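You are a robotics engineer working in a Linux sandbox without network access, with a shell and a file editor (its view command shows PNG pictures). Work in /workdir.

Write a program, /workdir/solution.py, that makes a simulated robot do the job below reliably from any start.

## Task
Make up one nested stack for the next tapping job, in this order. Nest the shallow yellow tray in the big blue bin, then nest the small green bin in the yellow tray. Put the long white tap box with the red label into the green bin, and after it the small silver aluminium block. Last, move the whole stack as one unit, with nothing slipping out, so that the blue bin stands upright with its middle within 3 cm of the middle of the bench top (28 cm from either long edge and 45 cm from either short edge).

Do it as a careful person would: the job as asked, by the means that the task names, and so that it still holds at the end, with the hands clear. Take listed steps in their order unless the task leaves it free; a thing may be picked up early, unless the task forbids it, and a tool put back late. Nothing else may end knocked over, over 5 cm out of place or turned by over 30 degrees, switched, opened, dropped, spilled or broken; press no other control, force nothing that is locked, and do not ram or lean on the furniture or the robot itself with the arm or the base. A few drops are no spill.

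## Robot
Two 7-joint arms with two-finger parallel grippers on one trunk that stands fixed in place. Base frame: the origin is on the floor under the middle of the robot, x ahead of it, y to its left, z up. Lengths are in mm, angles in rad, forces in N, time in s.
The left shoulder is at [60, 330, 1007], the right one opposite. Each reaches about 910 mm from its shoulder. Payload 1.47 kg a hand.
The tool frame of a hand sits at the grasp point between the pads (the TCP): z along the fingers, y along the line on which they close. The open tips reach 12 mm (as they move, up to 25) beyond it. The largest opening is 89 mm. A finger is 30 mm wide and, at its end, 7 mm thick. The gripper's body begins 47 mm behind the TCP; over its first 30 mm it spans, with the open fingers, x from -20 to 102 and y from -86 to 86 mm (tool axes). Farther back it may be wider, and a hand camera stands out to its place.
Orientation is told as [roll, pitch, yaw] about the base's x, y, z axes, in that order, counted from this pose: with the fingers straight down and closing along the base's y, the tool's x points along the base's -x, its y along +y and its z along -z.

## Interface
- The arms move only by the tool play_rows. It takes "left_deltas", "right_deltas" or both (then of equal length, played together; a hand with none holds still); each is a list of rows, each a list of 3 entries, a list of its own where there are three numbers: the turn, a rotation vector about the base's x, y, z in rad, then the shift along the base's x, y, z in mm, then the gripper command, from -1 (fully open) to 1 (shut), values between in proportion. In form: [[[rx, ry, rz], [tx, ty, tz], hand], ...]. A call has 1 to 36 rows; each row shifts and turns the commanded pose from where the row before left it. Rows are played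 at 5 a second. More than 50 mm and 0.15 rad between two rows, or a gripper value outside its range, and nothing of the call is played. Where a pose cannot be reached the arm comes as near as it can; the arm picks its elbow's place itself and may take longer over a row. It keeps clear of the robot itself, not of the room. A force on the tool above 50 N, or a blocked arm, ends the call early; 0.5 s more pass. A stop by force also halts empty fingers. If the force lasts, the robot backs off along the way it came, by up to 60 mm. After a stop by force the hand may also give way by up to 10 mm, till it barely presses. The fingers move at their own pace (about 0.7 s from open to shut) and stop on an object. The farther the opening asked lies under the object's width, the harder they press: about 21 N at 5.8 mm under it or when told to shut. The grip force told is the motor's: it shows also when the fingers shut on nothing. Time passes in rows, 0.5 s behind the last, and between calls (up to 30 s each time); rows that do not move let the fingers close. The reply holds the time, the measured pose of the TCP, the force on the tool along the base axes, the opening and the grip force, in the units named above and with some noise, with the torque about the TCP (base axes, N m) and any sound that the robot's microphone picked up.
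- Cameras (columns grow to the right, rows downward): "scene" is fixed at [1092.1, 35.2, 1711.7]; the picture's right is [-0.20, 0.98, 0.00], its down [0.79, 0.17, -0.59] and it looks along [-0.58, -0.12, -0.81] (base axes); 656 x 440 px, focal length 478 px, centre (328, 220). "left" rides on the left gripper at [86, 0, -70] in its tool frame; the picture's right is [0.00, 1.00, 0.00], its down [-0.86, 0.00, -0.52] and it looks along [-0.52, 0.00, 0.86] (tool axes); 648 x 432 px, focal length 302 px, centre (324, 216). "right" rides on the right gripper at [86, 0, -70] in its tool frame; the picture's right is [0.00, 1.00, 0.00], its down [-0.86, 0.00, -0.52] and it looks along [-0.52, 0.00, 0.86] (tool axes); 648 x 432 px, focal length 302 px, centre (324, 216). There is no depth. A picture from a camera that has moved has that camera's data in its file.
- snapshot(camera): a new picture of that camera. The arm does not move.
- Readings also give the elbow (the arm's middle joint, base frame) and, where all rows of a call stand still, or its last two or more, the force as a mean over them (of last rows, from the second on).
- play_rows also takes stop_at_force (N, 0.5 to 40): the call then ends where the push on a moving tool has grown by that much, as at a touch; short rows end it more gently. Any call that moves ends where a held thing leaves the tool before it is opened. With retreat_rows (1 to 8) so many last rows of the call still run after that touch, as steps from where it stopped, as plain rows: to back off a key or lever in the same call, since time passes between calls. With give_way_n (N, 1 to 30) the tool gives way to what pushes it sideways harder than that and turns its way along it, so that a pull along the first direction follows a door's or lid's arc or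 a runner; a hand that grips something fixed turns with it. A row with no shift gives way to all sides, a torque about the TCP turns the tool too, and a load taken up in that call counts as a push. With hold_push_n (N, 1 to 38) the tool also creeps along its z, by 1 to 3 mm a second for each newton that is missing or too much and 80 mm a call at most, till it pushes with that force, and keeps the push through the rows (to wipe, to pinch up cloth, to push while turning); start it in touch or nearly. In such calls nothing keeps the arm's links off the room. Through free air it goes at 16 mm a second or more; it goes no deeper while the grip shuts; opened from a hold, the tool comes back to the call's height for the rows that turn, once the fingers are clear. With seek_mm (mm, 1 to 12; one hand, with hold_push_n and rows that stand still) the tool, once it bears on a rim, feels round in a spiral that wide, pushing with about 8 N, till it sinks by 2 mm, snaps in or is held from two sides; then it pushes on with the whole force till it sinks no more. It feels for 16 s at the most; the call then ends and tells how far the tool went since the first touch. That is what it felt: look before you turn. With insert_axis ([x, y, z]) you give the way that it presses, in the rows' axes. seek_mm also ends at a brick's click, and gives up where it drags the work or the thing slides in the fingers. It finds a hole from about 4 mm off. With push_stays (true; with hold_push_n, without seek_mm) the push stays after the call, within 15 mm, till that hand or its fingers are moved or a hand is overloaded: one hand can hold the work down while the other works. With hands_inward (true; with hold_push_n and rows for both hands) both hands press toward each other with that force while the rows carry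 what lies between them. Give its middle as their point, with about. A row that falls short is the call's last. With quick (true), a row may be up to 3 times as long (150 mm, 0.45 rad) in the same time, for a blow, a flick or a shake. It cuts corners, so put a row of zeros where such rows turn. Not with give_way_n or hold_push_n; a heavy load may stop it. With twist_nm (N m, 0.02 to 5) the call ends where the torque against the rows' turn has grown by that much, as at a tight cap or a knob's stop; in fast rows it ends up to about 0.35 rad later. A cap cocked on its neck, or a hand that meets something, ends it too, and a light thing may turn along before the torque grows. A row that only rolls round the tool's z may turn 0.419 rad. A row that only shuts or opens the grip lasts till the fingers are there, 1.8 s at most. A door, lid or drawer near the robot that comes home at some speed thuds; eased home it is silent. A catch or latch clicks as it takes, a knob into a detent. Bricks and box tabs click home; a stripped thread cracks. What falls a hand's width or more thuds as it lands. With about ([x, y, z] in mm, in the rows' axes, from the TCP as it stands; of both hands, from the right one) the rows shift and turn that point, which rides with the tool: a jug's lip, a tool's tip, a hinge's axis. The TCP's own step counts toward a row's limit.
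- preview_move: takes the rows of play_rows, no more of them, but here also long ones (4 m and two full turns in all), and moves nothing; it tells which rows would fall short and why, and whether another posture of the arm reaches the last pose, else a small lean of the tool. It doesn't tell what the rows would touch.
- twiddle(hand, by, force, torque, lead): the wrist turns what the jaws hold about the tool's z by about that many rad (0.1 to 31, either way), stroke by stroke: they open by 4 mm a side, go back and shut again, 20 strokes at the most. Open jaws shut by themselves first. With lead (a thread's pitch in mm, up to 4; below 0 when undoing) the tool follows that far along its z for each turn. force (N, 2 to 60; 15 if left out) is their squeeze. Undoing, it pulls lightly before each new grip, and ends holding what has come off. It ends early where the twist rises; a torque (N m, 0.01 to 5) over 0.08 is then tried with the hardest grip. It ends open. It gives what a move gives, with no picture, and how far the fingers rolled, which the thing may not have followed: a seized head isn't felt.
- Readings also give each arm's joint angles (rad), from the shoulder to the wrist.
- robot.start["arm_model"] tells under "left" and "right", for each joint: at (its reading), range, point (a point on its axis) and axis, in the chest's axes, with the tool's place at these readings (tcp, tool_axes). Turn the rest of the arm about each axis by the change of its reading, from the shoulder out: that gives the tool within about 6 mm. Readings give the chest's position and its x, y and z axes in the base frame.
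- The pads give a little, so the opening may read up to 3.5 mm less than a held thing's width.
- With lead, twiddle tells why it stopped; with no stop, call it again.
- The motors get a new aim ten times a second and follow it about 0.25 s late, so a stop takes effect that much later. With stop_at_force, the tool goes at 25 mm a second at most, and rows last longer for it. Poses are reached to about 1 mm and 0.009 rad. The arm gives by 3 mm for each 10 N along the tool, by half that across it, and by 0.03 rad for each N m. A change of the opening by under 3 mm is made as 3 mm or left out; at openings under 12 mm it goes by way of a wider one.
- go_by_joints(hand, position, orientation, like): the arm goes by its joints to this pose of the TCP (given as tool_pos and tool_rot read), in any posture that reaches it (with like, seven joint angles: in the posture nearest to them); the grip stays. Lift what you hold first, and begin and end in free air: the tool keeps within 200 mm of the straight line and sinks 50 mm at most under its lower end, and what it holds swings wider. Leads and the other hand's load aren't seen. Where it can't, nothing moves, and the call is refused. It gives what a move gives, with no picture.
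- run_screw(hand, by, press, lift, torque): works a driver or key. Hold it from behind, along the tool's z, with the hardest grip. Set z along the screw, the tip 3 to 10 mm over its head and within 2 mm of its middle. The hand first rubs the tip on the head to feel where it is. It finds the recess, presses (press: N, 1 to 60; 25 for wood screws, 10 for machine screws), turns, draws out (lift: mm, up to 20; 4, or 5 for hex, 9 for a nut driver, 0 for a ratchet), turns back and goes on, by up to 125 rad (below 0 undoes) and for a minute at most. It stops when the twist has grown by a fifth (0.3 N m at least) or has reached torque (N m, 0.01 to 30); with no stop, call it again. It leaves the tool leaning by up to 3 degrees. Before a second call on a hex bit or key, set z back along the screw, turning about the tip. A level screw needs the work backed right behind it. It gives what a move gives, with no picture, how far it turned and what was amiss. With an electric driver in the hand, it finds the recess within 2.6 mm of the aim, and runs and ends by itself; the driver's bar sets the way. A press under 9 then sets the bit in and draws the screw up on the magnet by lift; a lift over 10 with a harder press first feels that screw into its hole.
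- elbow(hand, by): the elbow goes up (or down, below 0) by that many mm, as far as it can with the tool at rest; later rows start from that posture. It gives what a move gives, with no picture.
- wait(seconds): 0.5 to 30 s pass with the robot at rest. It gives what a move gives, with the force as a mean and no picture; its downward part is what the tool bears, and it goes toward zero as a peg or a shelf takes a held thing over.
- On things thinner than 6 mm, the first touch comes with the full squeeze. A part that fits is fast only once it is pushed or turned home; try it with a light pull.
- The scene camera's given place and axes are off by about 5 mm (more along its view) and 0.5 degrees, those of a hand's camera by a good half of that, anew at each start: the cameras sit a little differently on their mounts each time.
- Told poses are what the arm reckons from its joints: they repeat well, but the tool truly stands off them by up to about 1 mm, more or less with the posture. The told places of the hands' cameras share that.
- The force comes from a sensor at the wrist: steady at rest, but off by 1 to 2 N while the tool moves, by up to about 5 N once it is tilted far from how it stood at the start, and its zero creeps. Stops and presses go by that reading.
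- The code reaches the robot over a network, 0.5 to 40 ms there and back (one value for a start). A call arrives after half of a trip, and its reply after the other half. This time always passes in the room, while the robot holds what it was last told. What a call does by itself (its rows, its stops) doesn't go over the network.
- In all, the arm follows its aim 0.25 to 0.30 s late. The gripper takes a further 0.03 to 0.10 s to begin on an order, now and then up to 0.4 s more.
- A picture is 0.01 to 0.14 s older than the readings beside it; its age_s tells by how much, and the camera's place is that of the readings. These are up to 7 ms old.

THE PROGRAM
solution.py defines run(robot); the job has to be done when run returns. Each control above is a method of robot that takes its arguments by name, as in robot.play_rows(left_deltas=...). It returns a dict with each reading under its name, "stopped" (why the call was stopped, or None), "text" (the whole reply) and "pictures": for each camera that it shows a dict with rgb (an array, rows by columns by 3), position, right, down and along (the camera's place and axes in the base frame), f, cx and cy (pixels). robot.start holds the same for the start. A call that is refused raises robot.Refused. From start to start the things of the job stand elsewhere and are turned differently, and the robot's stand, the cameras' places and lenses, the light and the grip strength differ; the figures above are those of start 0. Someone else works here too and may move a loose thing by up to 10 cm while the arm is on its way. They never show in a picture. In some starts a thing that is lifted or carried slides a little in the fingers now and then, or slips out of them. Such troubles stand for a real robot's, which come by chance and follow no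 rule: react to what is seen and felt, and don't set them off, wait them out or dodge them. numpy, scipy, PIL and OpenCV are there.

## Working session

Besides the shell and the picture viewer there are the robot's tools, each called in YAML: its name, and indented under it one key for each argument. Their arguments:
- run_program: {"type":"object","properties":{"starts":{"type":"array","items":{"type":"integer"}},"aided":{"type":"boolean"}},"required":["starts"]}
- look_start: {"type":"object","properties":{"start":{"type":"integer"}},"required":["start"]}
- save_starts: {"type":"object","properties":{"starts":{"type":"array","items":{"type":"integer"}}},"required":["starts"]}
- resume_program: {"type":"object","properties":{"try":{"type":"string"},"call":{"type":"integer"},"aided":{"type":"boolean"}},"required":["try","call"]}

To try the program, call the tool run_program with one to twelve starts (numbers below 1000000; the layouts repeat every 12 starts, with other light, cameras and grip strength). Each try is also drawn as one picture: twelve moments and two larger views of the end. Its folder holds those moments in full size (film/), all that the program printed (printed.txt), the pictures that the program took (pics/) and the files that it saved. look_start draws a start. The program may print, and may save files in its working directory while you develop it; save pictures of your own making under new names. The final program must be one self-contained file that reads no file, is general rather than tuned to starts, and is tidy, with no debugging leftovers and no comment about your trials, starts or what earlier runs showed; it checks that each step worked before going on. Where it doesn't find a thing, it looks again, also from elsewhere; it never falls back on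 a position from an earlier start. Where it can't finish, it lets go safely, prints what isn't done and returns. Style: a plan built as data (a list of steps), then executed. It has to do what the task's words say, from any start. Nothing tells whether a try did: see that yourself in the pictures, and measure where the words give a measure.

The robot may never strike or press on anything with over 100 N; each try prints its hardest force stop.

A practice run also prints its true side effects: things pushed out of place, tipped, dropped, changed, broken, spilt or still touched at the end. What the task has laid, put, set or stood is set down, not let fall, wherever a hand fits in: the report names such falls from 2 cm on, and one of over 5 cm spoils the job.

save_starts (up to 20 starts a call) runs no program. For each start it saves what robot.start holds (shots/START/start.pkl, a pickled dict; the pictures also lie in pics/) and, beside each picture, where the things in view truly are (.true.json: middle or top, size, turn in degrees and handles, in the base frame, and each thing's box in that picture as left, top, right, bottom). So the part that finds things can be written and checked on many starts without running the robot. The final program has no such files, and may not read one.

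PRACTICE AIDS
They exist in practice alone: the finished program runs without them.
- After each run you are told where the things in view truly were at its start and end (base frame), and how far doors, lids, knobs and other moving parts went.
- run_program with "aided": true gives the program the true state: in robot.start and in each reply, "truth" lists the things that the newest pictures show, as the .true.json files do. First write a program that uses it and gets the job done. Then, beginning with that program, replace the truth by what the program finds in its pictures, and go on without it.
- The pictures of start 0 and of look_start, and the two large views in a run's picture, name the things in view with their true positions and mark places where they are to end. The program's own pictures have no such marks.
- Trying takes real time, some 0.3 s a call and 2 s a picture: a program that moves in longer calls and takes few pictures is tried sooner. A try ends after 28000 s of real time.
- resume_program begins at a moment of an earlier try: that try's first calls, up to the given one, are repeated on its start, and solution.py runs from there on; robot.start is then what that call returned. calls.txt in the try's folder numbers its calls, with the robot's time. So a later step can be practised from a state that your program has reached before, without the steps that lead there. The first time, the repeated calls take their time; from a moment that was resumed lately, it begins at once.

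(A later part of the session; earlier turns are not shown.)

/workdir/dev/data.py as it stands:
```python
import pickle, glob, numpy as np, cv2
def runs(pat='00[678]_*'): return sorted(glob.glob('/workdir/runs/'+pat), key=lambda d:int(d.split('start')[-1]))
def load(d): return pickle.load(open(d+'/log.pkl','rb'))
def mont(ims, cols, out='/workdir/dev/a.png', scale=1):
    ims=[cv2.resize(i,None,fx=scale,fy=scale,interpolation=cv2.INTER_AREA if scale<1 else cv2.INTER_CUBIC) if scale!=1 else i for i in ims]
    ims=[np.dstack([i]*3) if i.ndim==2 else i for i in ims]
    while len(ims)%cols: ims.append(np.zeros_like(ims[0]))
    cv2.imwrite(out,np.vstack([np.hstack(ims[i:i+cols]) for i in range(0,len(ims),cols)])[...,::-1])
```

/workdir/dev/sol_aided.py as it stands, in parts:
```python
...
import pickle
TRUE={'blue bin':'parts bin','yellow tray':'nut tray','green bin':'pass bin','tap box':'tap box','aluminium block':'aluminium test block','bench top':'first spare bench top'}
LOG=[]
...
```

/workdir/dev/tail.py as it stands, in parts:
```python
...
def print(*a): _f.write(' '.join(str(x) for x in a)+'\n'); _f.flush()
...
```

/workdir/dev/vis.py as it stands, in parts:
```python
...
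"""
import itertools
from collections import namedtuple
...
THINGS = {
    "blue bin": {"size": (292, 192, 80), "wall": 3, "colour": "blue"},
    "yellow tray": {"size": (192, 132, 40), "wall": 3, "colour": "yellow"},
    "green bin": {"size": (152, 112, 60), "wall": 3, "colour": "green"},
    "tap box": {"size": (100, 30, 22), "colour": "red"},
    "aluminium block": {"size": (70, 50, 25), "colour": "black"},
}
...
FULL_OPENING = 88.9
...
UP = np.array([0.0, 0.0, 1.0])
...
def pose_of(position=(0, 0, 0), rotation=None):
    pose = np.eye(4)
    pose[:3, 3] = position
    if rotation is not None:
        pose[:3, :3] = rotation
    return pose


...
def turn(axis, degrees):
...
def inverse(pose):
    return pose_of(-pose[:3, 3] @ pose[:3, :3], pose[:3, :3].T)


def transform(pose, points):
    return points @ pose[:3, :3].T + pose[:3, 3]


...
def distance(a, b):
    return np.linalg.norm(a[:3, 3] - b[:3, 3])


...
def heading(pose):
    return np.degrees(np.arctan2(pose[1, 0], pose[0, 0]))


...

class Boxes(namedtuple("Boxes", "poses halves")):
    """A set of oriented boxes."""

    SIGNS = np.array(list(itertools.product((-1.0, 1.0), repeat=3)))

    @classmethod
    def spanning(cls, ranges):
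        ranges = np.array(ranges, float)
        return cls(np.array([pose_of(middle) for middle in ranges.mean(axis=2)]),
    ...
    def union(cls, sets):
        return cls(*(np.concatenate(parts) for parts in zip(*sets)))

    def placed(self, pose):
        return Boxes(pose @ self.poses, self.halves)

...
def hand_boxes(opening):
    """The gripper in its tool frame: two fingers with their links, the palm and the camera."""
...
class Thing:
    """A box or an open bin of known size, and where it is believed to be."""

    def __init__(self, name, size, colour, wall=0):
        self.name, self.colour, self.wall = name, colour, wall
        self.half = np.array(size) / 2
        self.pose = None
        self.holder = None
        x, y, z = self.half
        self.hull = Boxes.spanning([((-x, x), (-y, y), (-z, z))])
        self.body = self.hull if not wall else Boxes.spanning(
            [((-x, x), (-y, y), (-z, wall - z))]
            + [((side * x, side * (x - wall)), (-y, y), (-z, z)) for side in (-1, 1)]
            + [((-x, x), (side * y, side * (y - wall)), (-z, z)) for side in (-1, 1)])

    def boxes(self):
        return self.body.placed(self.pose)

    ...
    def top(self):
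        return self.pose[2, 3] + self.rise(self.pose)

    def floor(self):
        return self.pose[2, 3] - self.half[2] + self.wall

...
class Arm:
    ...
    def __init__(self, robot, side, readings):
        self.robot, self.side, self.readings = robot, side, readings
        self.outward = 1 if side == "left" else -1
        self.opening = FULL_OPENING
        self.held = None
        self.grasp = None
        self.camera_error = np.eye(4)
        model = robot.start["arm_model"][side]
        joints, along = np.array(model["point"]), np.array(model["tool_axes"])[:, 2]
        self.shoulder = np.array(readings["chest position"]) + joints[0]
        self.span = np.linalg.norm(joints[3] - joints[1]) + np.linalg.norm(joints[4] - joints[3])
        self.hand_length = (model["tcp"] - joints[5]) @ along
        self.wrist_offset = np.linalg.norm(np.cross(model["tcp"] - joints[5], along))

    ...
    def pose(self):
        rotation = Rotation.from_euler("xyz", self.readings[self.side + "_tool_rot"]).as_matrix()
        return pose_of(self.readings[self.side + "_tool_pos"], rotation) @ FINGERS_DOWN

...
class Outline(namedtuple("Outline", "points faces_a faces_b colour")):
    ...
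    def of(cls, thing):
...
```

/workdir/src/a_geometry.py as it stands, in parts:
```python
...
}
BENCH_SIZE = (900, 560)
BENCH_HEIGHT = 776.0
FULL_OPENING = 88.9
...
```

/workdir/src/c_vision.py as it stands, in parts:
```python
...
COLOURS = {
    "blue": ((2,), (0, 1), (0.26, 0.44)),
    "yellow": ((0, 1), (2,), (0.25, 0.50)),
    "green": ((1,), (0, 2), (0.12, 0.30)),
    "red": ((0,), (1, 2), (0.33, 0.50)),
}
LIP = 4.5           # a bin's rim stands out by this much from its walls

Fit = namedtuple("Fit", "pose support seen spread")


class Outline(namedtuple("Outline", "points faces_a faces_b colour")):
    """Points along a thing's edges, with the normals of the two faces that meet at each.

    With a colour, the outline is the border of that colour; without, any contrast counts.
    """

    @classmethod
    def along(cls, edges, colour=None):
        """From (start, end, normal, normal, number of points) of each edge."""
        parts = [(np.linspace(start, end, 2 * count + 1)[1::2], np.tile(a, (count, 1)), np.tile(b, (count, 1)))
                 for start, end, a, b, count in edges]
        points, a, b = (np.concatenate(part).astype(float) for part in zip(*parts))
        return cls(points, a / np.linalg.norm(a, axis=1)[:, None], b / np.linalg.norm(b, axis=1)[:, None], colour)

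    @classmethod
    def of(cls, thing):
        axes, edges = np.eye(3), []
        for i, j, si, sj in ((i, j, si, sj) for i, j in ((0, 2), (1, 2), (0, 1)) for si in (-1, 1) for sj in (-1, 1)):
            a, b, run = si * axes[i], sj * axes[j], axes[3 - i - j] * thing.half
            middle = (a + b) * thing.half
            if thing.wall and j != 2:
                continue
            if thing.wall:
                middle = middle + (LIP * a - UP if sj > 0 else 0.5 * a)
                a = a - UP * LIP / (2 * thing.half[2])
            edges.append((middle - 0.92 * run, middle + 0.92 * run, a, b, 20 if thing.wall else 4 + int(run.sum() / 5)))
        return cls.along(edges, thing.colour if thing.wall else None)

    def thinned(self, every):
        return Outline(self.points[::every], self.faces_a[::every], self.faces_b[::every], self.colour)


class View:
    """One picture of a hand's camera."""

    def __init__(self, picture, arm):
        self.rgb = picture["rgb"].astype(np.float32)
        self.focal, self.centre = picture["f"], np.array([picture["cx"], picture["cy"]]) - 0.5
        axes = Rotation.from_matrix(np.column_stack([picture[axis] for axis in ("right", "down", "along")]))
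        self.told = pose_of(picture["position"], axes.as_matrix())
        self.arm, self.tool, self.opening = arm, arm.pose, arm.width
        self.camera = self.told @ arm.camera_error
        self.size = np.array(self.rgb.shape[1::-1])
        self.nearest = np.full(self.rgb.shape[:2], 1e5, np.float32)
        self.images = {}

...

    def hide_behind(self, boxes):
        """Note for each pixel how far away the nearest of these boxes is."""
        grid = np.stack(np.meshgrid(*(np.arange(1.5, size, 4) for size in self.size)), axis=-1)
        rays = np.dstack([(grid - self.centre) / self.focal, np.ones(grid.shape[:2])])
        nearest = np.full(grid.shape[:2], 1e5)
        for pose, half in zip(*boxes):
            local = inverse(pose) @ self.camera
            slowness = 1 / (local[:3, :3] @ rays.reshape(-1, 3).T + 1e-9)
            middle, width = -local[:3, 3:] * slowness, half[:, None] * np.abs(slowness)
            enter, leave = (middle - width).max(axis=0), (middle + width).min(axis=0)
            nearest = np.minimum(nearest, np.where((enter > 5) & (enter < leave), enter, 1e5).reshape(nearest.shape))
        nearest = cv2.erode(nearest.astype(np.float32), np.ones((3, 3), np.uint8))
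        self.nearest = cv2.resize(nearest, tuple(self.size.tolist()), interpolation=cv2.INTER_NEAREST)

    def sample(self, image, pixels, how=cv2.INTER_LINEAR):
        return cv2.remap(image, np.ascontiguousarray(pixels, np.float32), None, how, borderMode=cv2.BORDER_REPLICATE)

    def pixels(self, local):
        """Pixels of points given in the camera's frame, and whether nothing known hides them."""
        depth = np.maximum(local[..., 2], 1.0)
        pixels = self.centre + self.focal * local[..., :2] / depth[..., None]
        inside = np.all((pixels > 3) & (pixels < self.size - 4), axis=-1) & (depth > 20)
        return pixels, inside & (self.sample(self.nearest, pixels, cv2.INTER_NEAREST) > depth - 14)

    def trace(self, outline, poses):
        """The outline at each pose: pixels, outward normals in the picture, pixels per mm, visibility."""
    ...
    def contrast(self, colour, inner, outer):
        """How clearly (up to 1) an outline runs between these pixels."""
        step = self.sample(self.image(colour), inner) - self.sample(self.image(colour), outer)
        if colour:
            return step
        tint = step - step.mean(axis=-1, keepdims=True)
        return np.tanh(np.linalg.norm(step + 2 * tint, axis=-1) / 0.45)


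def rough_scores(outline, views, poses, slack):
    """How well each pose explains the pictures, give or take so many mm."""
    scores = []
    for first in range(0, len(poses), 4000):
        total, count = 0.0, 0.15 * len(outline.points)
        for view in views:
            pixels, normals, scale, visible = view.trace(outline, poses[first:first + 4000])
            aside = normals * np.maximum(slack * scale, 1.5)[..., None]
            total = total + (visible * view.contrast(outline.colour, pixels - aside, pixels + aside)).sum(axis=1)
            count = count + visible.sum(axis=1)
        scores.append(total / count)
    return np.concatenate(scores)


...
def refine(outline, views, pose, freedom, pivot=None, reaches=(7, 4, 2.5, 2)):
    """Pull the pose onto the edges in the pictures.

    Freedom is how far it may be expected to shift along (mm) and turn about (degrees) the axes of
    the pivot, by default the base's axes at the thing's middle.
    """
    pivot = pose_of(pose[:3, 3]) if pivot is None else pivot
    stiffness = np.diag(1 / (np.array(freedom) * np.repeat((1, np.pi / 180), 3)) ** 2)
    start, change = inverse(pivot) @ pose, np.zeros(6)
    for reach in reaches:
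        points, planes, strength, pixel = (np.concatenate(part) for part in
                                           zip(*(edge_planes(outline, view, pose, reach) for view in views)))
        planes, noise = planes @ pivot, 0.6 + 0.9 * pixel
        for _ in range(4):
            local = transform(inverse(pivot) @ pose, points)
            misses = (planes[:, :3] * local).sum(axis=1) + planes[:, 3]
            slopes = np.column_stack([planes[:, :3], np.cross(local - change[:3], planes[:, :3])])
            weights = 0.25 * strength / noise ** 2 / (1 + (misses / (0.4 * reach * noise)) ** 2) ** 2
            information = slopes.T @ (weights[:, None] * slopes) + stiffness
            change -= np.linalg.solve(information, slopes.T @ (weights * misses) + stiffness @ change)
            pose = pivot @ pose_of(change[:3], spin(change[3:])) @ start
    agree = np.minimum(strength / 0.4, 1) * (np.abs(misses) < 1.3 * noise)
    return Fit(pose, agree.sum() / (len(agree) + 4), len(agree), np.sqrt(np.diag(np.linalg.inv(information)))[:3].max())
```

```bash
cd /workdir && python - <<'E'
import re
s=open('src/c_vision.py').read()
s=s.replace('''    "red": ((0,), (1, 2), (0.33, 0.50)),
}
LIP = 4.5           # a bin's rim stands out by this much from its walls
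''','''}
LIP = 4.5           # a bin's rim stands out by this much from its walls

# The edges of an open finger as its hand's camera sees them: ends (y from the pad), faces, points.
FINGER_EDGES = [
    ((-10, 0, 9.4), (10, 0, 9.5), (0, -1, 0), (0, 0, 1), 10),
    ((-13.9, 0, 7), (-13.9, 0, -22), (0, -1, 0), (-1, 0, 0), 10),
    ((15, 7.9, 9), (15, 7.9, -2), (1, 0, 0), (0, 1, 0), 8),
    ((8, 14.1, -2), (8, 14.1, -22), (1, 0, 0), (0, 1, 0), 8),
    ((15, 2.5, 9.9), (15, 6, 9.9), (1, 0, 0), (0, 0, 1), 6),
]
''')
a=s.index('    def thinned'); 
s=s[:a]+'''    @classmethod
    def of_top(cls, thing):
        axes, edges = np.eye(3), []
        for i, side in itertools.product((0, 1), (-1, 1)):
            middle, run = (side * axes[i] + UP) * thing.half, axes[1 - i] * thing.half
            edges.append((middle - run, middle + run, side * axes[i], UP, int(run.sum() / 10)))
        return cls.along(edges)

    @classmethod
    def of_fingers(cls):
        pad = np.array([0, FULL_OPENING / 2, 0])
        return cls.along([((start + pad) * mirror, (end + pad) * mirror, a * mirror, b * mirror, count)
                          for mirror in np.array([(1, 1, 1), (1, -1, 1)]) for start, end, a, b, count in FINGER_EDGES],
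                         "dark")

'''+s[a:]
a=s.index('    def __init__(self, picture, arm)'); b=s.index('    def hide_behind')
s=s[:a]+'''    def __init__(self, picture, arm, hands=None):
        self.rgb = picture["rgb"].astype(np.float32)
        self.focal, self.centre = picture["f"], np.array([picture["cx"], picture["cy"]]) - 0.5
        self.arm, self.tool, self.hands = arm, arm.pose, hands
        self.size = np.array(self.rgb.shape[1::-1])
        self.nearest = np.full(self.rgb.shape[:2], 1e5, np.float32)
        self.images = {}

    @property
    def camera(self):
        return self.tool @ self.arm.mount

    def image(self, colour):
        """How much each pixel is of this colour; for no colour, the picture's logarithm."""
        if colour not in self.images:
            rgb = cv2.GaussianBlur(self.rgb, (0, 0), 0.6)
            if colour is None:
                self.images[colour] = np.log(rgb + 20)
            elif colour == "dark":
                self.images[colour] = -np.log(rgb.mean(axis=2) + 20)
            else:
                high, low, (none, full) = COLOURS[colour]
                gap = (rgb[..., high].min(axis=2) - rgb[..., low].max(axis=2)) / (rgb.max(axis=2) + 25)
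                self.images[colour] = np.clip((gap - none) / (full - none), 0, 1)
        return self.images[colour]

'''+s[b:]
open('src/c_vision.py','w').write(s)

s=open('src/b_arm.py').read()
s=s.replace('''        self.camera_error = np.eye(4)
''','''        camera = robot.start["pictures"][side]
        axes = Rotation.from_matrix(np.column_stack([camera[axis] for axis in ("right", "down", "along")]))
        self.mount = inverse(self.pose) @ pose_of(camera["position"], axes.as_matrix())
''')
open('src/b_arm.py','w').write(s)

s=open('src/a_geometry.py').read()
s=s.replace('''class Boxes(''','''def span(reach, step):
    return np.arange(-reach, reach + step / 2, step)


def variations(pose, pivot=None, x=(0,), y=(0,), z=(0,), roll=(0,), pitch=(0,), yaw=(0,)):
    """The pose shifted and turned (degrees) by every combination of these, in the pivot's axes."""
    pivot = pose_of(pose[:3, 3]) if pivot is None else pivot
    shifts, turns = (np.array(list(itertools.product(*ranges))) for ranges in ((x, y, z), (yaw, roll, pitch)))
    changes = np.tile(np.eye(4), (len(shifts), len(turns), 1, 1))
    changes[..., :3, :3] = Rotation.from_euler("zxy", turns, degrees=True).as_matrix()
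    changes[..., :3, 3] = shifts[:, None]
    return pivot @ changes.reshape(-1, 4, 4) @ (inverse(pivot) @ pose)


class Boxes(''',1)
s=s.replace('''    "tap box": {"size": (100, 30, 22), "colour": "red"},
    "aluminium block": {"size": (70, 50, 25), "colour": "black"},''','''    "tap box": {"size": (100, 30, 22)},
    "aluminium block": {"size": (70, 50, 25)},''')
s=s.replace("def __init__(self, name, size, colour, wall=0):","def __init__(self, name, size, wall=0, colour=None):")
open('src/a_geometry.py','w').write(s)
E
cat > dev/vdata.py <<'E'
import sys,os; sys.path.insert(0,'/workdir/dev')
os.system('cd /workdir && cat src/a_geometry.py src/b_arm.py src/c_vision.py src/c_sight.py > dev/vis_%d.tmp 2>/dev/null; mv dev/vis_%d.tmp dev/vis.py'%(os.getpid(),os.getpid()))
from data import *
from vis import *
TRUE={'blue bin':'parts bin','yellow tray':'nut tray','green bin':'pass bin','tap box':'tap box','aluminium block':'aluminium test block'}
MOUNT=pose_of((86,0,-70),Rotation.from_matrix(np.array([[0,-.855,-.5188],[1,0,0],[0,-.5188,.855]])).as_matrix())
class FakeArm:
    def __init__(s,side): s.side=side; s.mount=MOUNT.copy(); s.held=None
def mkview(l,arm):
    arm.pose=l['tool']; arm.width=l['width']; return View(l['pic'],arm,hand_boxes(round(l['width'])).placed(l['tool']))
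def tpose(t): return pose_of(t['centre'])@turn('z',t['yaw'])
def mkthings(l):
    T={n:Thing(n,**d) for n,d in THINGS.items()}
    for n,t in T.items():
        if TRUE[n] in l['truth']: t.pose=tpose(l['truth'][TRUE[n]])
    return T
def err(P,Q):
    a=(heading(P)-heading(Q)+90)%180-90
    return np.r_[P[:3,3]-Q[:3,3],a]
def draw(view,outline,pose,im=None,col=(255,0,255),k=1):
    if im is None: im=cv2.resize(view.rgb.astype('u1'),None,fx=k,fy=k,interpolation=cv2.INTER_CUBIC)
    px,n,sc,vis=(p[0] for p in view.trace(outline,pose[None]))
    for p,q in zip(px[vis],n[vis]):
        p=(p+0.5)*k-0.5; cv2.circle(im,tuple(np.round(p*16).astype(int).tolist()),20,col,-1,shift=4)
    return im
np.set_printoptions(suppress=True,linewidth=200)
E
cat > src/c_sight.py <<'E'
# ---------------------------------------------------------------- finding things

def best_of(outline, views, poses, slack):
    return poses[np.argmax(rough_scores(outline, views, poses, slack))]


def calibrate(views):
    """Find how a camera sits on its hand, from the open fingers that all these pictures show."""
    view, outline = copy.copy(views[0]), Outline.of_fingers()
    view.rgb, view.images = np.max([each.rgb for each in views], axis=0), {}
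    rough = best_of(outline, [view], variations(view.tool, view.camera, span(7, 1), span(7, 1), span(12, 1)), 0.7)
    fit = refine(outline, [view], rough, (2, 2, 3, 0.15, 0.15, 0.15), view.camera, reaches=(1.2, 0.8))
    if fit.support > 0.3:
        view.arm.mount = inverse(fit.pose) @ view.camera
    return fit


E
sed -i 's/^import itertools/import copy\nimport itertools/' src/a_geometry.py
cat > dev/t5.py <<'E'
from vdata import *
import time
out={}
for d in runs():
    L=load(d); arms={s:FakeArm(s) for s in ('left','right')}
    V=[mkview(l,arms[l['side']]) for l in L[:4]]
    t0=time.time()
    sup=[calibrate([v for v in V if v.arm is a]).support for a in arms.values()]
    out[d]={s:a.mount for s,a in arms.items()}
    bench=Thing('bench',(900,560,40)); o=Outline.of_top(bench)
    for v in V: v.hide_behind(v.hands)
    P=pose_of((550,-100,776-20))@turn('z',90)
    P=best_of(o.thinned(2),V,variations(P,x=span(200,8),z=span(40,10),yaw=span(10,1)),6)
    P=best_of(o,V,variations(P,y=span(250,4),z=span(10,5)),4)
    P=best_of(o,V,variations(P,x=span(8,2),y=span(8,2),z=span(10,5),yaw=span(1,.5)),3)
    f=refine(o,V,P,(10,10,10,.01,.01,1))
    tr=L[3]['truth']['first spare bench top']['top']
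    print(d[-7:],np.round(sup,2),(f.pose[:3,3]+(0,0,20)-tr).round(1),round(heading(f.pose),1),'sup %.2f'%f.support,f.seen,'%.1f'%f.spread,'%.1fs'%(time.time()-t0))
pickle.dump(out,open('mounts.pkl','wb'))
E
cd dev && python t5.py
```

```text
_start0 [0.71 0.74] [-5.   5.7 10.1] 89.8 sup 0.76 261 1.0 1.1s
_start1 [0.66 0.57] [135.6  -8.8 -16.3] 90.0 sup 0.69 199 1.8 1.1s
_start2 [0.75 0.76] [-3.1  2.8  0.5] 89.9 sup 0.82 246 1.0 1.1s
_start3 [0.73 0.66] [143.3  -0.2  -0.4] 90.2 sup 0.80 193 1.6 1.1s
_start4 [0.68 0.68] [ 1.5 -1.2  0.3] 90.0 sup 0.83 205 1.4 1.1s
_start5 [0.62 0.64] [143.6   1.6   0.6] 89.7 sup 0.84 188 1.4 1.1s
_start6 [0.66 0.69] [144.8   1.6   1.4] 89.9 sup 0.87 186 1.4 1.1s
_start7 [0.73 0.74] [137.1   0.2  -5.8] 91.1 sup 0.60 193 1.8 1.1s
_start8 [0.62 0.7 ] [145.4  20.4  35.3] 90.2 sup 0.83 179 1.3 1.1s
_start9 [0.62 0.65] [-4.8  4.4  6.2] 90.1 sup 0.73 260 1.1 1.1s
start10 [0.79 0.79] [134.1 -16.2 -31. ] 89.7 sup 0.78 205 1.4 1.1s
start11 [0.56 0.57] [133.1   2.3  -1.9] 90.1 sup 0.78 191 1.3 1.1s
start12 [0.53 0.7 ] [-3.4  7.3 11.6] 89.9 sup 0.81 259 0.8 1.0s
start13 [0.65 0.64] [130.   -1.7  -7.8] 90.7 sup 0.75 195 1.6 1.1s
start14 [0.6  0.68] [-3.7 -0.1  1.4] 90.0 sup 0.83 268 0.9 1.1s
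start15 [0.81 0.66] [132.9   0.7  -5.1] 90.0 sup 0.79 190 1.6 1.1s
start16 [0.59 0.52] [ 1.3 -1.1 -0.2] 90.0 sup 0.79 204 1.3 1.1s
start17 [0.75 0.67] [144.5   0.7   0.8] 90.1 sup 0.81 190 1.4 1.1s
```

```bash
cd /workdir && python - <<'E'
s=open('src/c_vision.py').read()
a=s.index('    @classmethod\n    def of_top'); b=s.index('    @classmethod\n    def of_fingers')
s=s[:a]+'''    @classmethod
    def of_bench(cls, bench):
        x, y, z = bench.half
        lines = [-y, y] + [slot + side * SLOT_WIDTH / 2 for slot in SLOTS for side in (-1, 1)]
        return cls.along([((-x, at, z), (x, at, z), (0, 1, 0), UP, 30) for at in lines]
                         + [((at, -y, z), (at, y, z), (1, 0, 0), UP, 60) for at in (-x, x)])

'''+s[b:]
open('src/c_vision.py','w').write(s)
s=open('src/a_geometry.py').read()
s=s.replace('''BENCH_SIZE = (900, 560)
''','''BENCH_SIZE = (900, 560, 40)
SLOTS, SLOT_WIDTH = (-140, 0, 140), 18      # the dark slots that run along the bench top
''')
open('src/a_geometry.py','w').write(s)
E
cd dev && sed -i 's/Outline.of_top/Outline.of_bench/' t5.py && python t5.py
```

```text
_start0 [0.71 0.74] [-1.8  1.5  0.1] 90.0 sup 0.80 745 0.7 2.3s
_start1 [0.66 0.57] [-1.3  0.6 -0.2] 90.0 sup 0.78 764 0.7 2.3s
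_start2 [0.75 0.76] [-3.7  1.7 -1.3] 90.0 sup 0.78 742 0.8 2.4s
_start3 [0.73 0.66] [-1.8 -1.2 -2.6] 90.1 sup 0.78 708 0.7 2.3s
_start4 [0.68 0.68] [-1.1 -1.6 -0.5] 90.2 sup 0.72 715 0.8 2.4s
_start5 [0.62 0.64] [139.4   4.8   7.7] 89.5 sup 0.63 575 1.0 2.3s
_start6 [0.66 0.69] [-1.5  0.6 -0.9] 89.9 sup 0.80 735 0.7 2.3s
_start7 [0.73 0.74] [-0.6  1.4  0.1] 90.2 sup 0.78 749 0.8 2.5s
_start8 [0.62 0.7 ] [-3.1 -1.1 -0.9] 90.1 sup 0.78 760 0.7 2.3s
_start9 [0.62 0.65] [-3.1  1.6 -0.3] 90.0 sup 0.79 740 0.7 2.3s
start10 [0.79 0.79] [-1.1  0.3 -2.7] 90.1 sup 0.78 715 0.7 2.4s
start11 [0.56 0.57] [-2.   2.4 -0.6] 90.0 sup 0.78 701 0.7 2.4s
start12 [0.53 0.7 ] [-1.   1.8  0.4] 90.1 sup 0.78 741 0.7 2.4s
start13 [0.65 0.64] [-2.8  1.1 -1.1] 90.1 sup 0.75 756 0.7 2.4s
start14 [0.6  0.68] [-3.6 -0.3  1.2] 90.2 sup 0.73 750 0.7 2.3s
start15 [0.81 0.66] [-3.1  0.5 -6.6] 90.1 sup 0.74 712 0.8 2.4s
start16 [0.59 0.52] [-0.1 -1.1 -0.4] 90.0 sup 0.73 711 0.7 2.3s
start17 [0.75 0.67] [-3.2  0.1 -1.3] 90.1 sup 0.71 752 0.8 2.3s
```

```bash
cd /workdir/dev && cat > t6.py <<'E'
from vdata import *
M=pickle.load(open('mounts.pkl','rb'))
prof=[]
ys=np.arange(-300,300.1,1)
for d in runs():
    L=load(d); arms={s:FakeArm(s) for s in ('left','right')}
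    for s in arms: arms[s].mount=M[d][s]
    tr=np.array(L[3]['truth']['first spare bench top']['top'])
    for l in L[:4]:
        v=mkview(l,arms[l['side']]); T=mkthings(L[3]); v.hide_behind(Boxes.union([v.hands]+[t.hull.placed(t.pose) for t in T.values() if t.pose is not None]))
        X,Y=np.meshgrid(ys,np.arange(-400,400,10.)); P=np.dstack([X,Y,0*X])+tr
        px,ok=v.pixels(transform(inverse(v.camera),P).astype('f4'))
        im=v.sample(v.rgb.mean(2),px); im=np.where(ok,im,np.nan); prof.append(np.nanmedian(im,0))
prof=np.array(prof)
for k in (0,2):
    p=np.nanmedian(np.r_[prof[k::4],prof[k+1::4]],0)
    for c in (-280,-140,0,140,280): print(k,c,p[300+c-14:300+c+15].round())
E
python t6.py 2>/dev/null
```

```text
0 -280 [ 98.  98.  98.  98.  98.  97. 101. 100. 103. 102. 111. 116. 117. 118. 113. 102.  95.  93.  91.  91.  91.  91.  91.  91.  91.  91.  91.  91.  91.]
0 -140 [ 89.  89.  91.  95. 109. 115. 121. 105.  44.  18.   8.   8.   7.   7.   6.   7.   6.   9.  23.  66.  89. 104. 100.  92.  88.  88.  87.  88.  87.]
0 0 [ 96.  96. 100. 105. 116. 115. 118. 101.  44.   9.   6.   6.   6.   6.   5.   6.   7.   9.  20.  56. 101. 104. 104. 102.  97.  94.  93.  91.  91.]
0 140 [106. 107. 104.  52.  nan  nan  nan  nan  nan  nan  nan  nan  nan  nan  nan  nan  nan  nan  nan  nan  nan  nan  nan  nan  nan  nan  nan  nan  nan]
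0 280 [nan nan nan nan nan nan nan nan nan nan nan nan nan nan nan nan nan nan nan nan nan nan nan nan nan nan nan nan nan]
2 -280 [ 96.  97.  97.  97.  96.  96.  96.  96.  98.  98. 100.  99. 104. 103.  99.  98.  96.  92.  92.  92.  91.  91.  91.  91.  91.  91.  91.  91.  91.]
2 -140 [ 86.  88.  92.  98. 114. 125. 120.  97.  61.  32.  18.  15.  11.   8.   6.   4.   9.  16.  45.  86.  94.  94.  96.  90.  87.  85.  85.  85.  86.]
2 0 [ 91.  93.  94. 104. 118. 132. 128. 107.  61.  22.  12.   8.   7.   7.   7.   7.   7.  13.  37.  79. 103. 109. 102.  95.  94.  92.  91.  90.  89.]
2 140 [ 91.  89.  92.  98. 111. 124. 126.  99.  48.  14.   6.   6.   8.   7.   7.   7.  10.  13.  26.  74. 103. 105. 108.  95.  94.  93.  93.  93.  93.]
2 280 [111. 110. 106. 106. 106. 106. 106. 106. 106. 108. 113. 136. 168. 165. 163. 161. 160. 158. 158. 158. 158. 158. 158. 158. 158. 158. 158. 158. 158.]
```

```bash
cd /workdir && python - <<'E'
s=open('src/c_vision.py').read()
a=s.index('    @classmethod\n    def of_bench'); b=s.index('    @classmethod\n    def of_fingers')
s=s[:a]+'''    @classmethod
    def of_slots(cls, bench):
        x, _, z = bench.half
        return cls.along([((-x, slot + side * SLOT_WIDTH / 2, z), (x, slot + side * SLOT_WIDTH / 2, z),
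                           (0, side, -20), UP, 24) for slot in SLOTS for side in (-1, 1)], "dark")

    @classmethod
    def of_ends(cls, bench):
        x, y, z = bench.half
        return cls.along([((end, -y, z), (end, y, z), (1, 0, 0), UP, 60) for end in (-x, x)])

'''+s[b:]
s=s.replace('''        total, count = 0.0, 0.15 * len(outline.points)
''','''        total = 0.0
''').replace('''            total = total + (visible * view.contrast(outline.colour, pixels - aside, pixels + aside)).sum(axis=1)
            count = count + visible.sum(axis=1)
        scores.append(total / count)
''','''            total += (visible * (view.contrast(outline.colour, pixels - aside, pixels + aside) - CHANCE)).sum(axis=1)
        scores.append(total)
''').replace('''Fit = namedtuple("Fit", "pose support seen spread")
''','''CHANCE = 0.35       # about so much of an outline finds some edge wherever it is laid


class Fit(namedtuple("Fit", "pose agreeing seen spread")):
    """A pose, how many of the outline's visible points agree with it, and its uncertainty in mm."""

    @property
    def support(self):
        return self.agreeing / (self.seen + 4)

    @property
    def evidence(self):
        return self.agreeing - CHANCE * self.seen

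''').replace("return Fit(pose, agree.sum() / (len(agree) + 4), len(agree),","return Fit(pose, agree.sum(), len(agree),")
s=s.replace('''        if colour:
            return step
''','''        if colour:
            return step.clip(-1, 1)
''')
open('src/c_vision.py','w').write(s)
s=open('src/a_geometry.py').read()
s=s.replace("(-140, 0, 140), 18 ","(-140, 0, 140), 12 ")
open('src/a_geometry.py','w').write(s)
s=open('dev/t5.py').read()
a=s.index("    bench=Thing"); b=s.index("    tr=")
s=s[:a]+'''    bench=Thing('bench',(900,560,40)); o=Outline.of_slots(bench); e=Outline.of_ends(bench)
    for v in V: v.hide_behind(v.hands)
    P=pose_of((550,-100,776-20))@turn('z',90)
    P=best_of(o.thinned(3),V,variations(P,x=span(200,6),z=span(40,10),yaw=span(10,1)),5)
    f=refine(o,V,P,(10,.01,10,.01,.01,1))
    P=best_of(e,V,variations(f.pose,y=span(250,3)),3)
    g=refine(e,V,P,(.01,10,.01,.01,.01,.01)); print('%.2f %.2f'%(f.support,g.support),end=' '); f=g
'''+s[b:]
open('dev/t5.py','w').write(s)
E
cd dev && python t5.py
```

```text
0.56 0.76 _start0 [0.71 0.74] [-1.4  2.   1.6] 89.6 sup 0.76 164 0.6 0.7s
0.44 0.84 _start1 [0.66 0.57] [-1.3  1.   1.3] 90.1 sup 0.84 177 0.5 0.6s
0.60 0.60 _start2 [0.75 0.76] [-1.2  2.7  0.4] 89.9 sup 0.60 181 0.6 0.6s
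0.51 0.82 _start3 [0.73 0.66] [-2.1 -0.4  0.6] 90.3 sup 0.82 169 0.6 0.6s
0.63 0.71 _start4 [0.68 0.68] [-1.  -1.4 -0.1] 90.2 sup 0.71 168 0.5 0.6s
0.73 0.81 _start5 [0.62 0.64] [-2.1  1.9 -0.8] 89.7 sup 0.81 163 0.5 0.6s
0.74 0.64 _start6 [0.66 0.69] [-0.6  1.9  1.3] 90.0 sup 0.64 155 0.6 0.7s
0.59 0.73 _start7 [0.73 0.74] [ 0.2  1.2 -0.2] 90.0 sup 0.73 177 0.5 0.7s
0.54 0.85 _start8 [0.62 0.7 ] [-1.6 -0.7  0.2] 90.0 sup 0.85 176 0.5 0.6s
0.68 0.83 _start9 [0.62 0.65] [-0.2  1.9  1. ] 90.1 sup 0.83 162 0.5 0.6s
0.60 0.85 start10 [0.8  0.79] [0.  1.5 0.2] 89.9 sup 0.85 171 0.5 0.7s
0.69 0.79 start11 [0.56 0.57] [-1.7  2.2 -1.5] 90.0 sup 0.79 165 0.4 0.7s
0.58 0.80 start12 [0.53 0.7 ] [1.5 2.  1.6] 89.9 sup 0.80 160 0.5 0.6s
0.50 0.83 start13 [0.65 0.64] [-1.4  2.2  1.1] 90.1 sup 0.83 177 0.5 0.6s
0.48 0.69 start14 [0.6  0.68] [-1.7 -1.2 -1.6] 89.9 sup 0.69 182 0.6 0.6s
0.59 0.69 start15 [0.81 0.66] [-1.7  4.1 -0.4] 89.9 sup 0.69 166 0.6 0.6s
0.65 0.72 start16 [0.59 0.52] [ 0.3 -1.  -0.1] 89.9 sup 0.72 167 0.5 0.6s
0.58 0.75 start17 [0.75 0.67] [-1.1  0.7  0.5] 90.1 sup 0.75 162 0.5 0.6s
```

```bash
cd /workdir && cat > src/c_sight.py <<'E'
# ---------------------------------------------------------------- finding things

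RESTING = (8, 8, 1.5, 0.3, 0.3, 5)      # how freely a fit may shift (mm) and turn (degrees)
TUMBLED = (8, 8, 8, 6, 6, 6)


def best_of(outline, views, poses, slack):
    return poses[np.argmax(rough_scores(outline, views, poses, slack))]


def calibrate(views):
    """Find how a camera sits on its hand, from the open fingers that all these pictures show."""
    view, outline = copy.copy(views[0]), Outline.of_fingers()
    view.rgb, view.images = np.max([each.rgb for each in views], axis=0), {}
    rough = best_of(outline, [view], variations(view.tool, view.camera, span(7, 1), span(7, 1), span(12, 1)), 0.7)
    fit = refine(outline, [view], rough, (2, 2, 3, 0.15, 0.15, 0.15), view.camera, reaches=(1.2, 0.8))
    if fit.support > 0.3:
        view.arm.mount = inverse(fit.pose) @ view.camera
    return fit


def search(thing, views, poses, freedom, seeds=8):
    """The fits that grow from the likeliest of these poses."""
    outline, slack = Outline.of(thing), 6 if thing.wall else 4
    scores = rough_scores(outline.thinned(3), views, poses, slack)
    fits = []
    for _ in range(seeds):
        seed = poses[np.argmax(scores)]
        scores[(np.linalg.norm(poses[:, :3, 3] - seed[:3, 3], axis=1) < 15)
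               & (np.abs((poses[:, :3, :2] * seed[:3, :2]).sum(axis=1)).min(axis=1) > 0.95)] = -np.inf
        near = variations(seed, x=span(9, 3), y=span(9, 3), yaw=span(9, 3))
        fits.append(refine(outline, views, best_of(outline, views, near, 2.5), freedom))
    return fits


class Sight:
    """Keeps the poses of the bench and the things in step with the hands' pictures."""

    def __init__(self, robot, arms, things, bench):
        self.robot, self.arms, self.things, self.bench = robot, arms, things, bench

    def screen(self, views, thing):
        """Mask what the hands and the other things hide of this one."""
        others = [other.boxes() for other in self.things.values() if other is not thing and other.pose is not None]
        for view in views:
            view.hide_behind(Boxes.union([view.hands] + others))

    def grounded(self, thing, poses):
        """The poses, each let down onto the bench or the floor of a larger bin under it."""
        ground = np.full(len(poses), self.bench.top())
        for other in self.things.values():
            if other.pose is not None and other.wall and other.half[0] > thing.half.max():
                inside = np.all(np.abs(transform(inverse(other.pose), poses[:, :3, 3])[:, :2]) < other.half[:2], axis=1)
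                ground[inside] = np.maximum(ground[inside], other.floor())
        poses = poses.copy()
        poses[:, 2, 3] = ground + np.abs(poses[:, 2, :3]) @ thing.half
        return poses
E
cat > dev/t7.py <<'E'
from vdata import *
import time
M=pickle.load(open('mounts.pkl','rb'))
for d in runs():
    L=load(d); arms={s:FakeArm(s) for s in ('left','right')}
    for s in arms: arms[s].mount=M[d][s]
    V=[mkview(l,arms[l['side']]) for l in L[:4]]
    bench=Thing('bench',(900,560,40)); bench.pose=pose_of(np.array(L[3]['truth']['first spare bench top']['top'])-(0,0,20))@turn('z',90)
    TT=mkthings(L[3]); T={n:Thing(n,**k) for n,k in THINGS.items()}
    S=Sight(None,list(arms.values()),T,bench); out=d[-7:]; t0=time.time()
    for n,t in T.items():
        S.screen(V,t); step=12 if t.wall else 7
        P=S.grounded(t,variations(bench.pose,bench.pose,x=span(450,step),y=span(280,step),yaw=np.arange(0,180,6 if n=='blue bin' else 10 if t.wall else 12)))
        F=sorted(search(t,V,P,RESTING),key=lambda f:-f.evidence); f=F[0]; t.pose=f.pose
        g=next((g for g in F if distance(g.pose,f.pose)>10 or abs(err(g.pose,f.pose)[3])>10),None)
        e=err(f.pose,TT[n].pose)
        out+=' | %s %.1f %.1f %.1f° s%.2f e%.0f'%(n[:2],np.hypot(*e[:2]),e[2],e[3],f.support,f.evidence)+(' (%.2f %.0f)'%(g.support,g.evidence) if g else '')
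    print(out,'%.0fs'%(time.time()-t0),flush=True)
E
cd dev && python t7.py
```

```text
_start0 | bl 1.4 -0.5 -0.0° s0.87 e99 (0.51 29) | ye 3.5 -0.3 -0.4° s0.74 e76 (0.39 7) | gr 1.4 -0.1 -0.4° s0.83 e123 (0.56 57) | ta 1.6 0.1 -0.7° s0.94 e115 (0.68 95) | al 350.6 0.1 -41.4° s0.62 e78 (0.60 63) 20s
_start1 | bl 1.3 -0.6 0.1° s0.89 e112 (0.52 35) | ye 1.4 -0.7 -0.6° s0.77 e76 (0.47 23) | gr 2.6 -0.7 -0.2° s0.73 e105 (0.44 25) | ta 251.4 -0.4 27.3° s0.74 e85 (0.78 85) | al 478.7 0.4 -81.7° s0.67 e81 (0.65 73) 20s
_start2 | bl 1.4 -0.6 -0.2° s0.77 e89 (0.48 27) | ye 2.3 1.4 -0.2° s0.92 e129 (0.53 40) | gr 4.1 0.3 -0.3° s0.71 e72 (0.50 30) | ta 1.9 1.2 0.6° s0.93 e145 (0.85 123) | al 0.7 1.7 0.2° s0.90 e92 (0.66 81) 20s
_start3 | bl 3.1 -0.8 0.3° s0.75 e60 (0.48 20) | ye 0.9 0.0 -0.5° s0.88 e66 (0.66 32) | gr 1.7 0.3 -0.3° s0.79 e121 (0.44 27) | ta 1.3 -0.2 2.9° s0.83 e143 (0.59 76) | al 2.3 0.9 0.2° s0.80 e74 (0.55 61) 20s
_start4 | bl 2.0 -0.0 0.1° s0.84 e100 (0.48 26) | ye 1.2 -0.7 0.1° s0.90 e81 (0.61 31) | gr 1.6 -1.5 -0.2° s0.89 e164 (0.44 27) | ta 1.5 -2.0 0.7° s0.91 e179 (0.71 115) | al 221.3 0.6 79.3° s0.59 e64 (0.58 60) 20s
_start5 | bl 1.2 -0.8 -0.2° s0.79 e66 (0.52 27) | ye 3.0 -0.2 -0.2° s0.97 e134 (0.60 55) | gr 3.5 -1.3 -0.5° s0.92 e140 (0.51 43) | ta 455.2 -0.4 52.8° s0.63 e79 (0.62 76) | al 271.5 0.4 85.2° s0.73 e91 (0.69 86) 20s
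_start6 | bl 1.6 0.8 0.0° s0.69 e61 (0.47 22) | ye 1.8 1.3 -0.5° s0.91 e114 (0.48 26) | gr 0.9 1.0 0.3° s0.79 e99 (0.52 38) | ta 1.8 1.1 -0.3° s0.94 e128 (0.71 68) | al 360.0 4.6 42.6° s0.61 e76 (0.59 69) 20s
_start7 | bl 0.6 0.4 0.2° s0.85 e93 (0.56 39) | ye 1.0 0.5 -0.1° s0.97 e87 (0.59 29) | gr 0.3 0.4 -0.6° s0.93 e152 (0.49 37) | ta 1.2 0.6 1.5° s0.89 e108 (0.73 71) | al 412.1 1.0 -8.0° s0.63 e73 (0.60 70) 20s
_start8 | bl 1.7 -0.2 -0.4° s0.84 e98 (0.48 26) | ye 1.8 0.3 0.4° s0.71 e67 (0.38 7) | gr 2.8 -0.7 0.2° s0.79 e115 (0.43 24) | ta 1.9 0.5 -0.7° s0.84 e163 (0.66 79) | al 472.1 3.6 -70.4° s0.65 e85 (0.64 84) 20s
_start9 | bl 4.0 -0.5 0.3° s0.77 e70 (0.64 46) | ye 1.6 -0.0 -0.4° s0.82 e118 (0.50 36) | gr 0.3 0.2 0.2° s0.88 e126 (0.48 34) | ta 1.3 1.8 0.4° s0.75 e126 (0.71 110) | al 258.9 0.6 -1.9° s0.73 e103 (0.72 100) 20s
start10 | bl 1.9 0.8 -0.1° s0.73 e72 (0.56 39) | ye 1.3 0.5 -0.4° s0.76 e50 (0.47 17) | gr 0.5 0.6 -1.0° s0.88 e161 (0.48 42) | ta 0.6 0.5 0.3° s0.95 e106 (0.55 59) | al 472.4 0.5 36.5° s0.62 e62 (0.62 59) 20s
start11 | bl 3.7 -0.6 0.4° s0.95 e104 (0.52 31) | ye 3.0 -0.2 -0.6° s0.65 e46 (0.37 4) | gr 2.1 -1.3 -0.1° s0.83 e132 (0.46 30) | ta 1.5 0.2 -0.1° s0.92 e153 (0.76 114) | al 245.3 -0.0 1.9° s0.63 e71 (0.67 70) 20s
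start12 | bl 1.9 -0.4 0.1° s0.87 e103 (0.54 34) | ye 0.8 1.0 -0.2° s0.89 e107 (0.49 26) | gr 0.2 0.4 -0.7° s0.82 e117 (0.53 47) | ta 231.6 0.4 -43.3° s0.72 e92 (0.71 89) | al 169.7 0.8 -42.2° s0.62 e85 (0.78 67) 20s
start13 | bl 2.0 -0.3 -0.0° s0.92 e120 (0.53 37) | ye 1.7 0.4 -0.3° s0.90 e98 (0.58 40) | gr 1.5 -0.5 -0.1° s0.90 e148 (0.49 37) | ta 2.4 0.1 0.6° s0.92 e113 (0.64 66) | al 310.1 0.8 -86.6° s0.74 e68 (0.70 63) 20s
start14 | bl 1.9 -0.5 0.2° s0.82 e95 (0.49 28) | ye 1.2 -1.2 0.5° s0.85 e116 (0.48 31) | gr 0.9 0.2 -0.3° s0.76 e92 (0.49 33) | ta 1.3 -1.2 0.0° s0.90 e138 (0.81 116) | al 340.7 0.6 35.6° s0.72 e101 (0.69 96) 20s
start15 | bl 1.1 -0.0 0.3° s0.83 e69 (0.63 35) | ye 3.0 0.4 -0.3° s0.78 e55 (0.48 14) | gr 2.1 1.4 -0.6° s0.87 e143 (0.48 40) | ta 1.8 0.4 -0.0° s0.83 e134 (0.59 76) | al 1.7 0.8 -1.0° s0.94 e95 (0.61 81) 19s
start16 | bl 1.2 -0.1 0.2° s0.74 e80 (0.45 21) | ye 2.0 -0.3 0.1° s0.96 e88 (0.63 33) | gr 2.7 -1.0 -0.5° s0.93 e169 (0.47 38) | ta 2.1 -1.8 0.2° s0.94 e185 (0.78 135) | al 210.7 -0.4 34.3° s0.66 e85 (0.63 73) 19s
start17 | bl 2.7 -0.7 -0.0° s0.80 e67 (0.47 18) | ye 1.0 -0.0 0.5° s0.88 e113 (0.55 44) | gr 1.7 -0.5 -0.3° s0.88 e126 (0.46 32) | ta 453.7 0.3 53.3° s0.60 e74 (0.59 70) | al 341.9 0.8 79.8° s0.65 e75 (0.65 67) 20s
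```

```bash
cd /workdir/dev && cat > t8.py <<'E'
from vdata import *
M=pickle.load(open('mounts.pkl','rb'))
ims={'tap box':[], 'aluminium block':[]}
for d in runs()[:14]:
    L=load(d); arms={s:FakeArm(s) for s in ('left','right')}
    for s in arms: arms[s].mount=M[d][s]
    T=mkthings(L[3])
    for n in ims:
        got=[]
        for l in L[:4]:
            v=mkview(l,arms[l['side']]); v.hide_behind(v.hands)
            px,ok=v.pixels(transform(inverse(v.camera),T[n].pose[None,None,:3,3]).astype('f4'))
            if ok.all(): got.append(cv2.getRectSubPix(v.rgb.astype('u1'),(96,96),tuple(px[0,0].tolist())))
        ims[n]+=(got+[np.zeros((96,96,3),'u1')]*2)[:2]
mont(ims['tap box']+ims['aluminium block'],8,scale=2)
E
python t8.py
```

```text
(no output)
```

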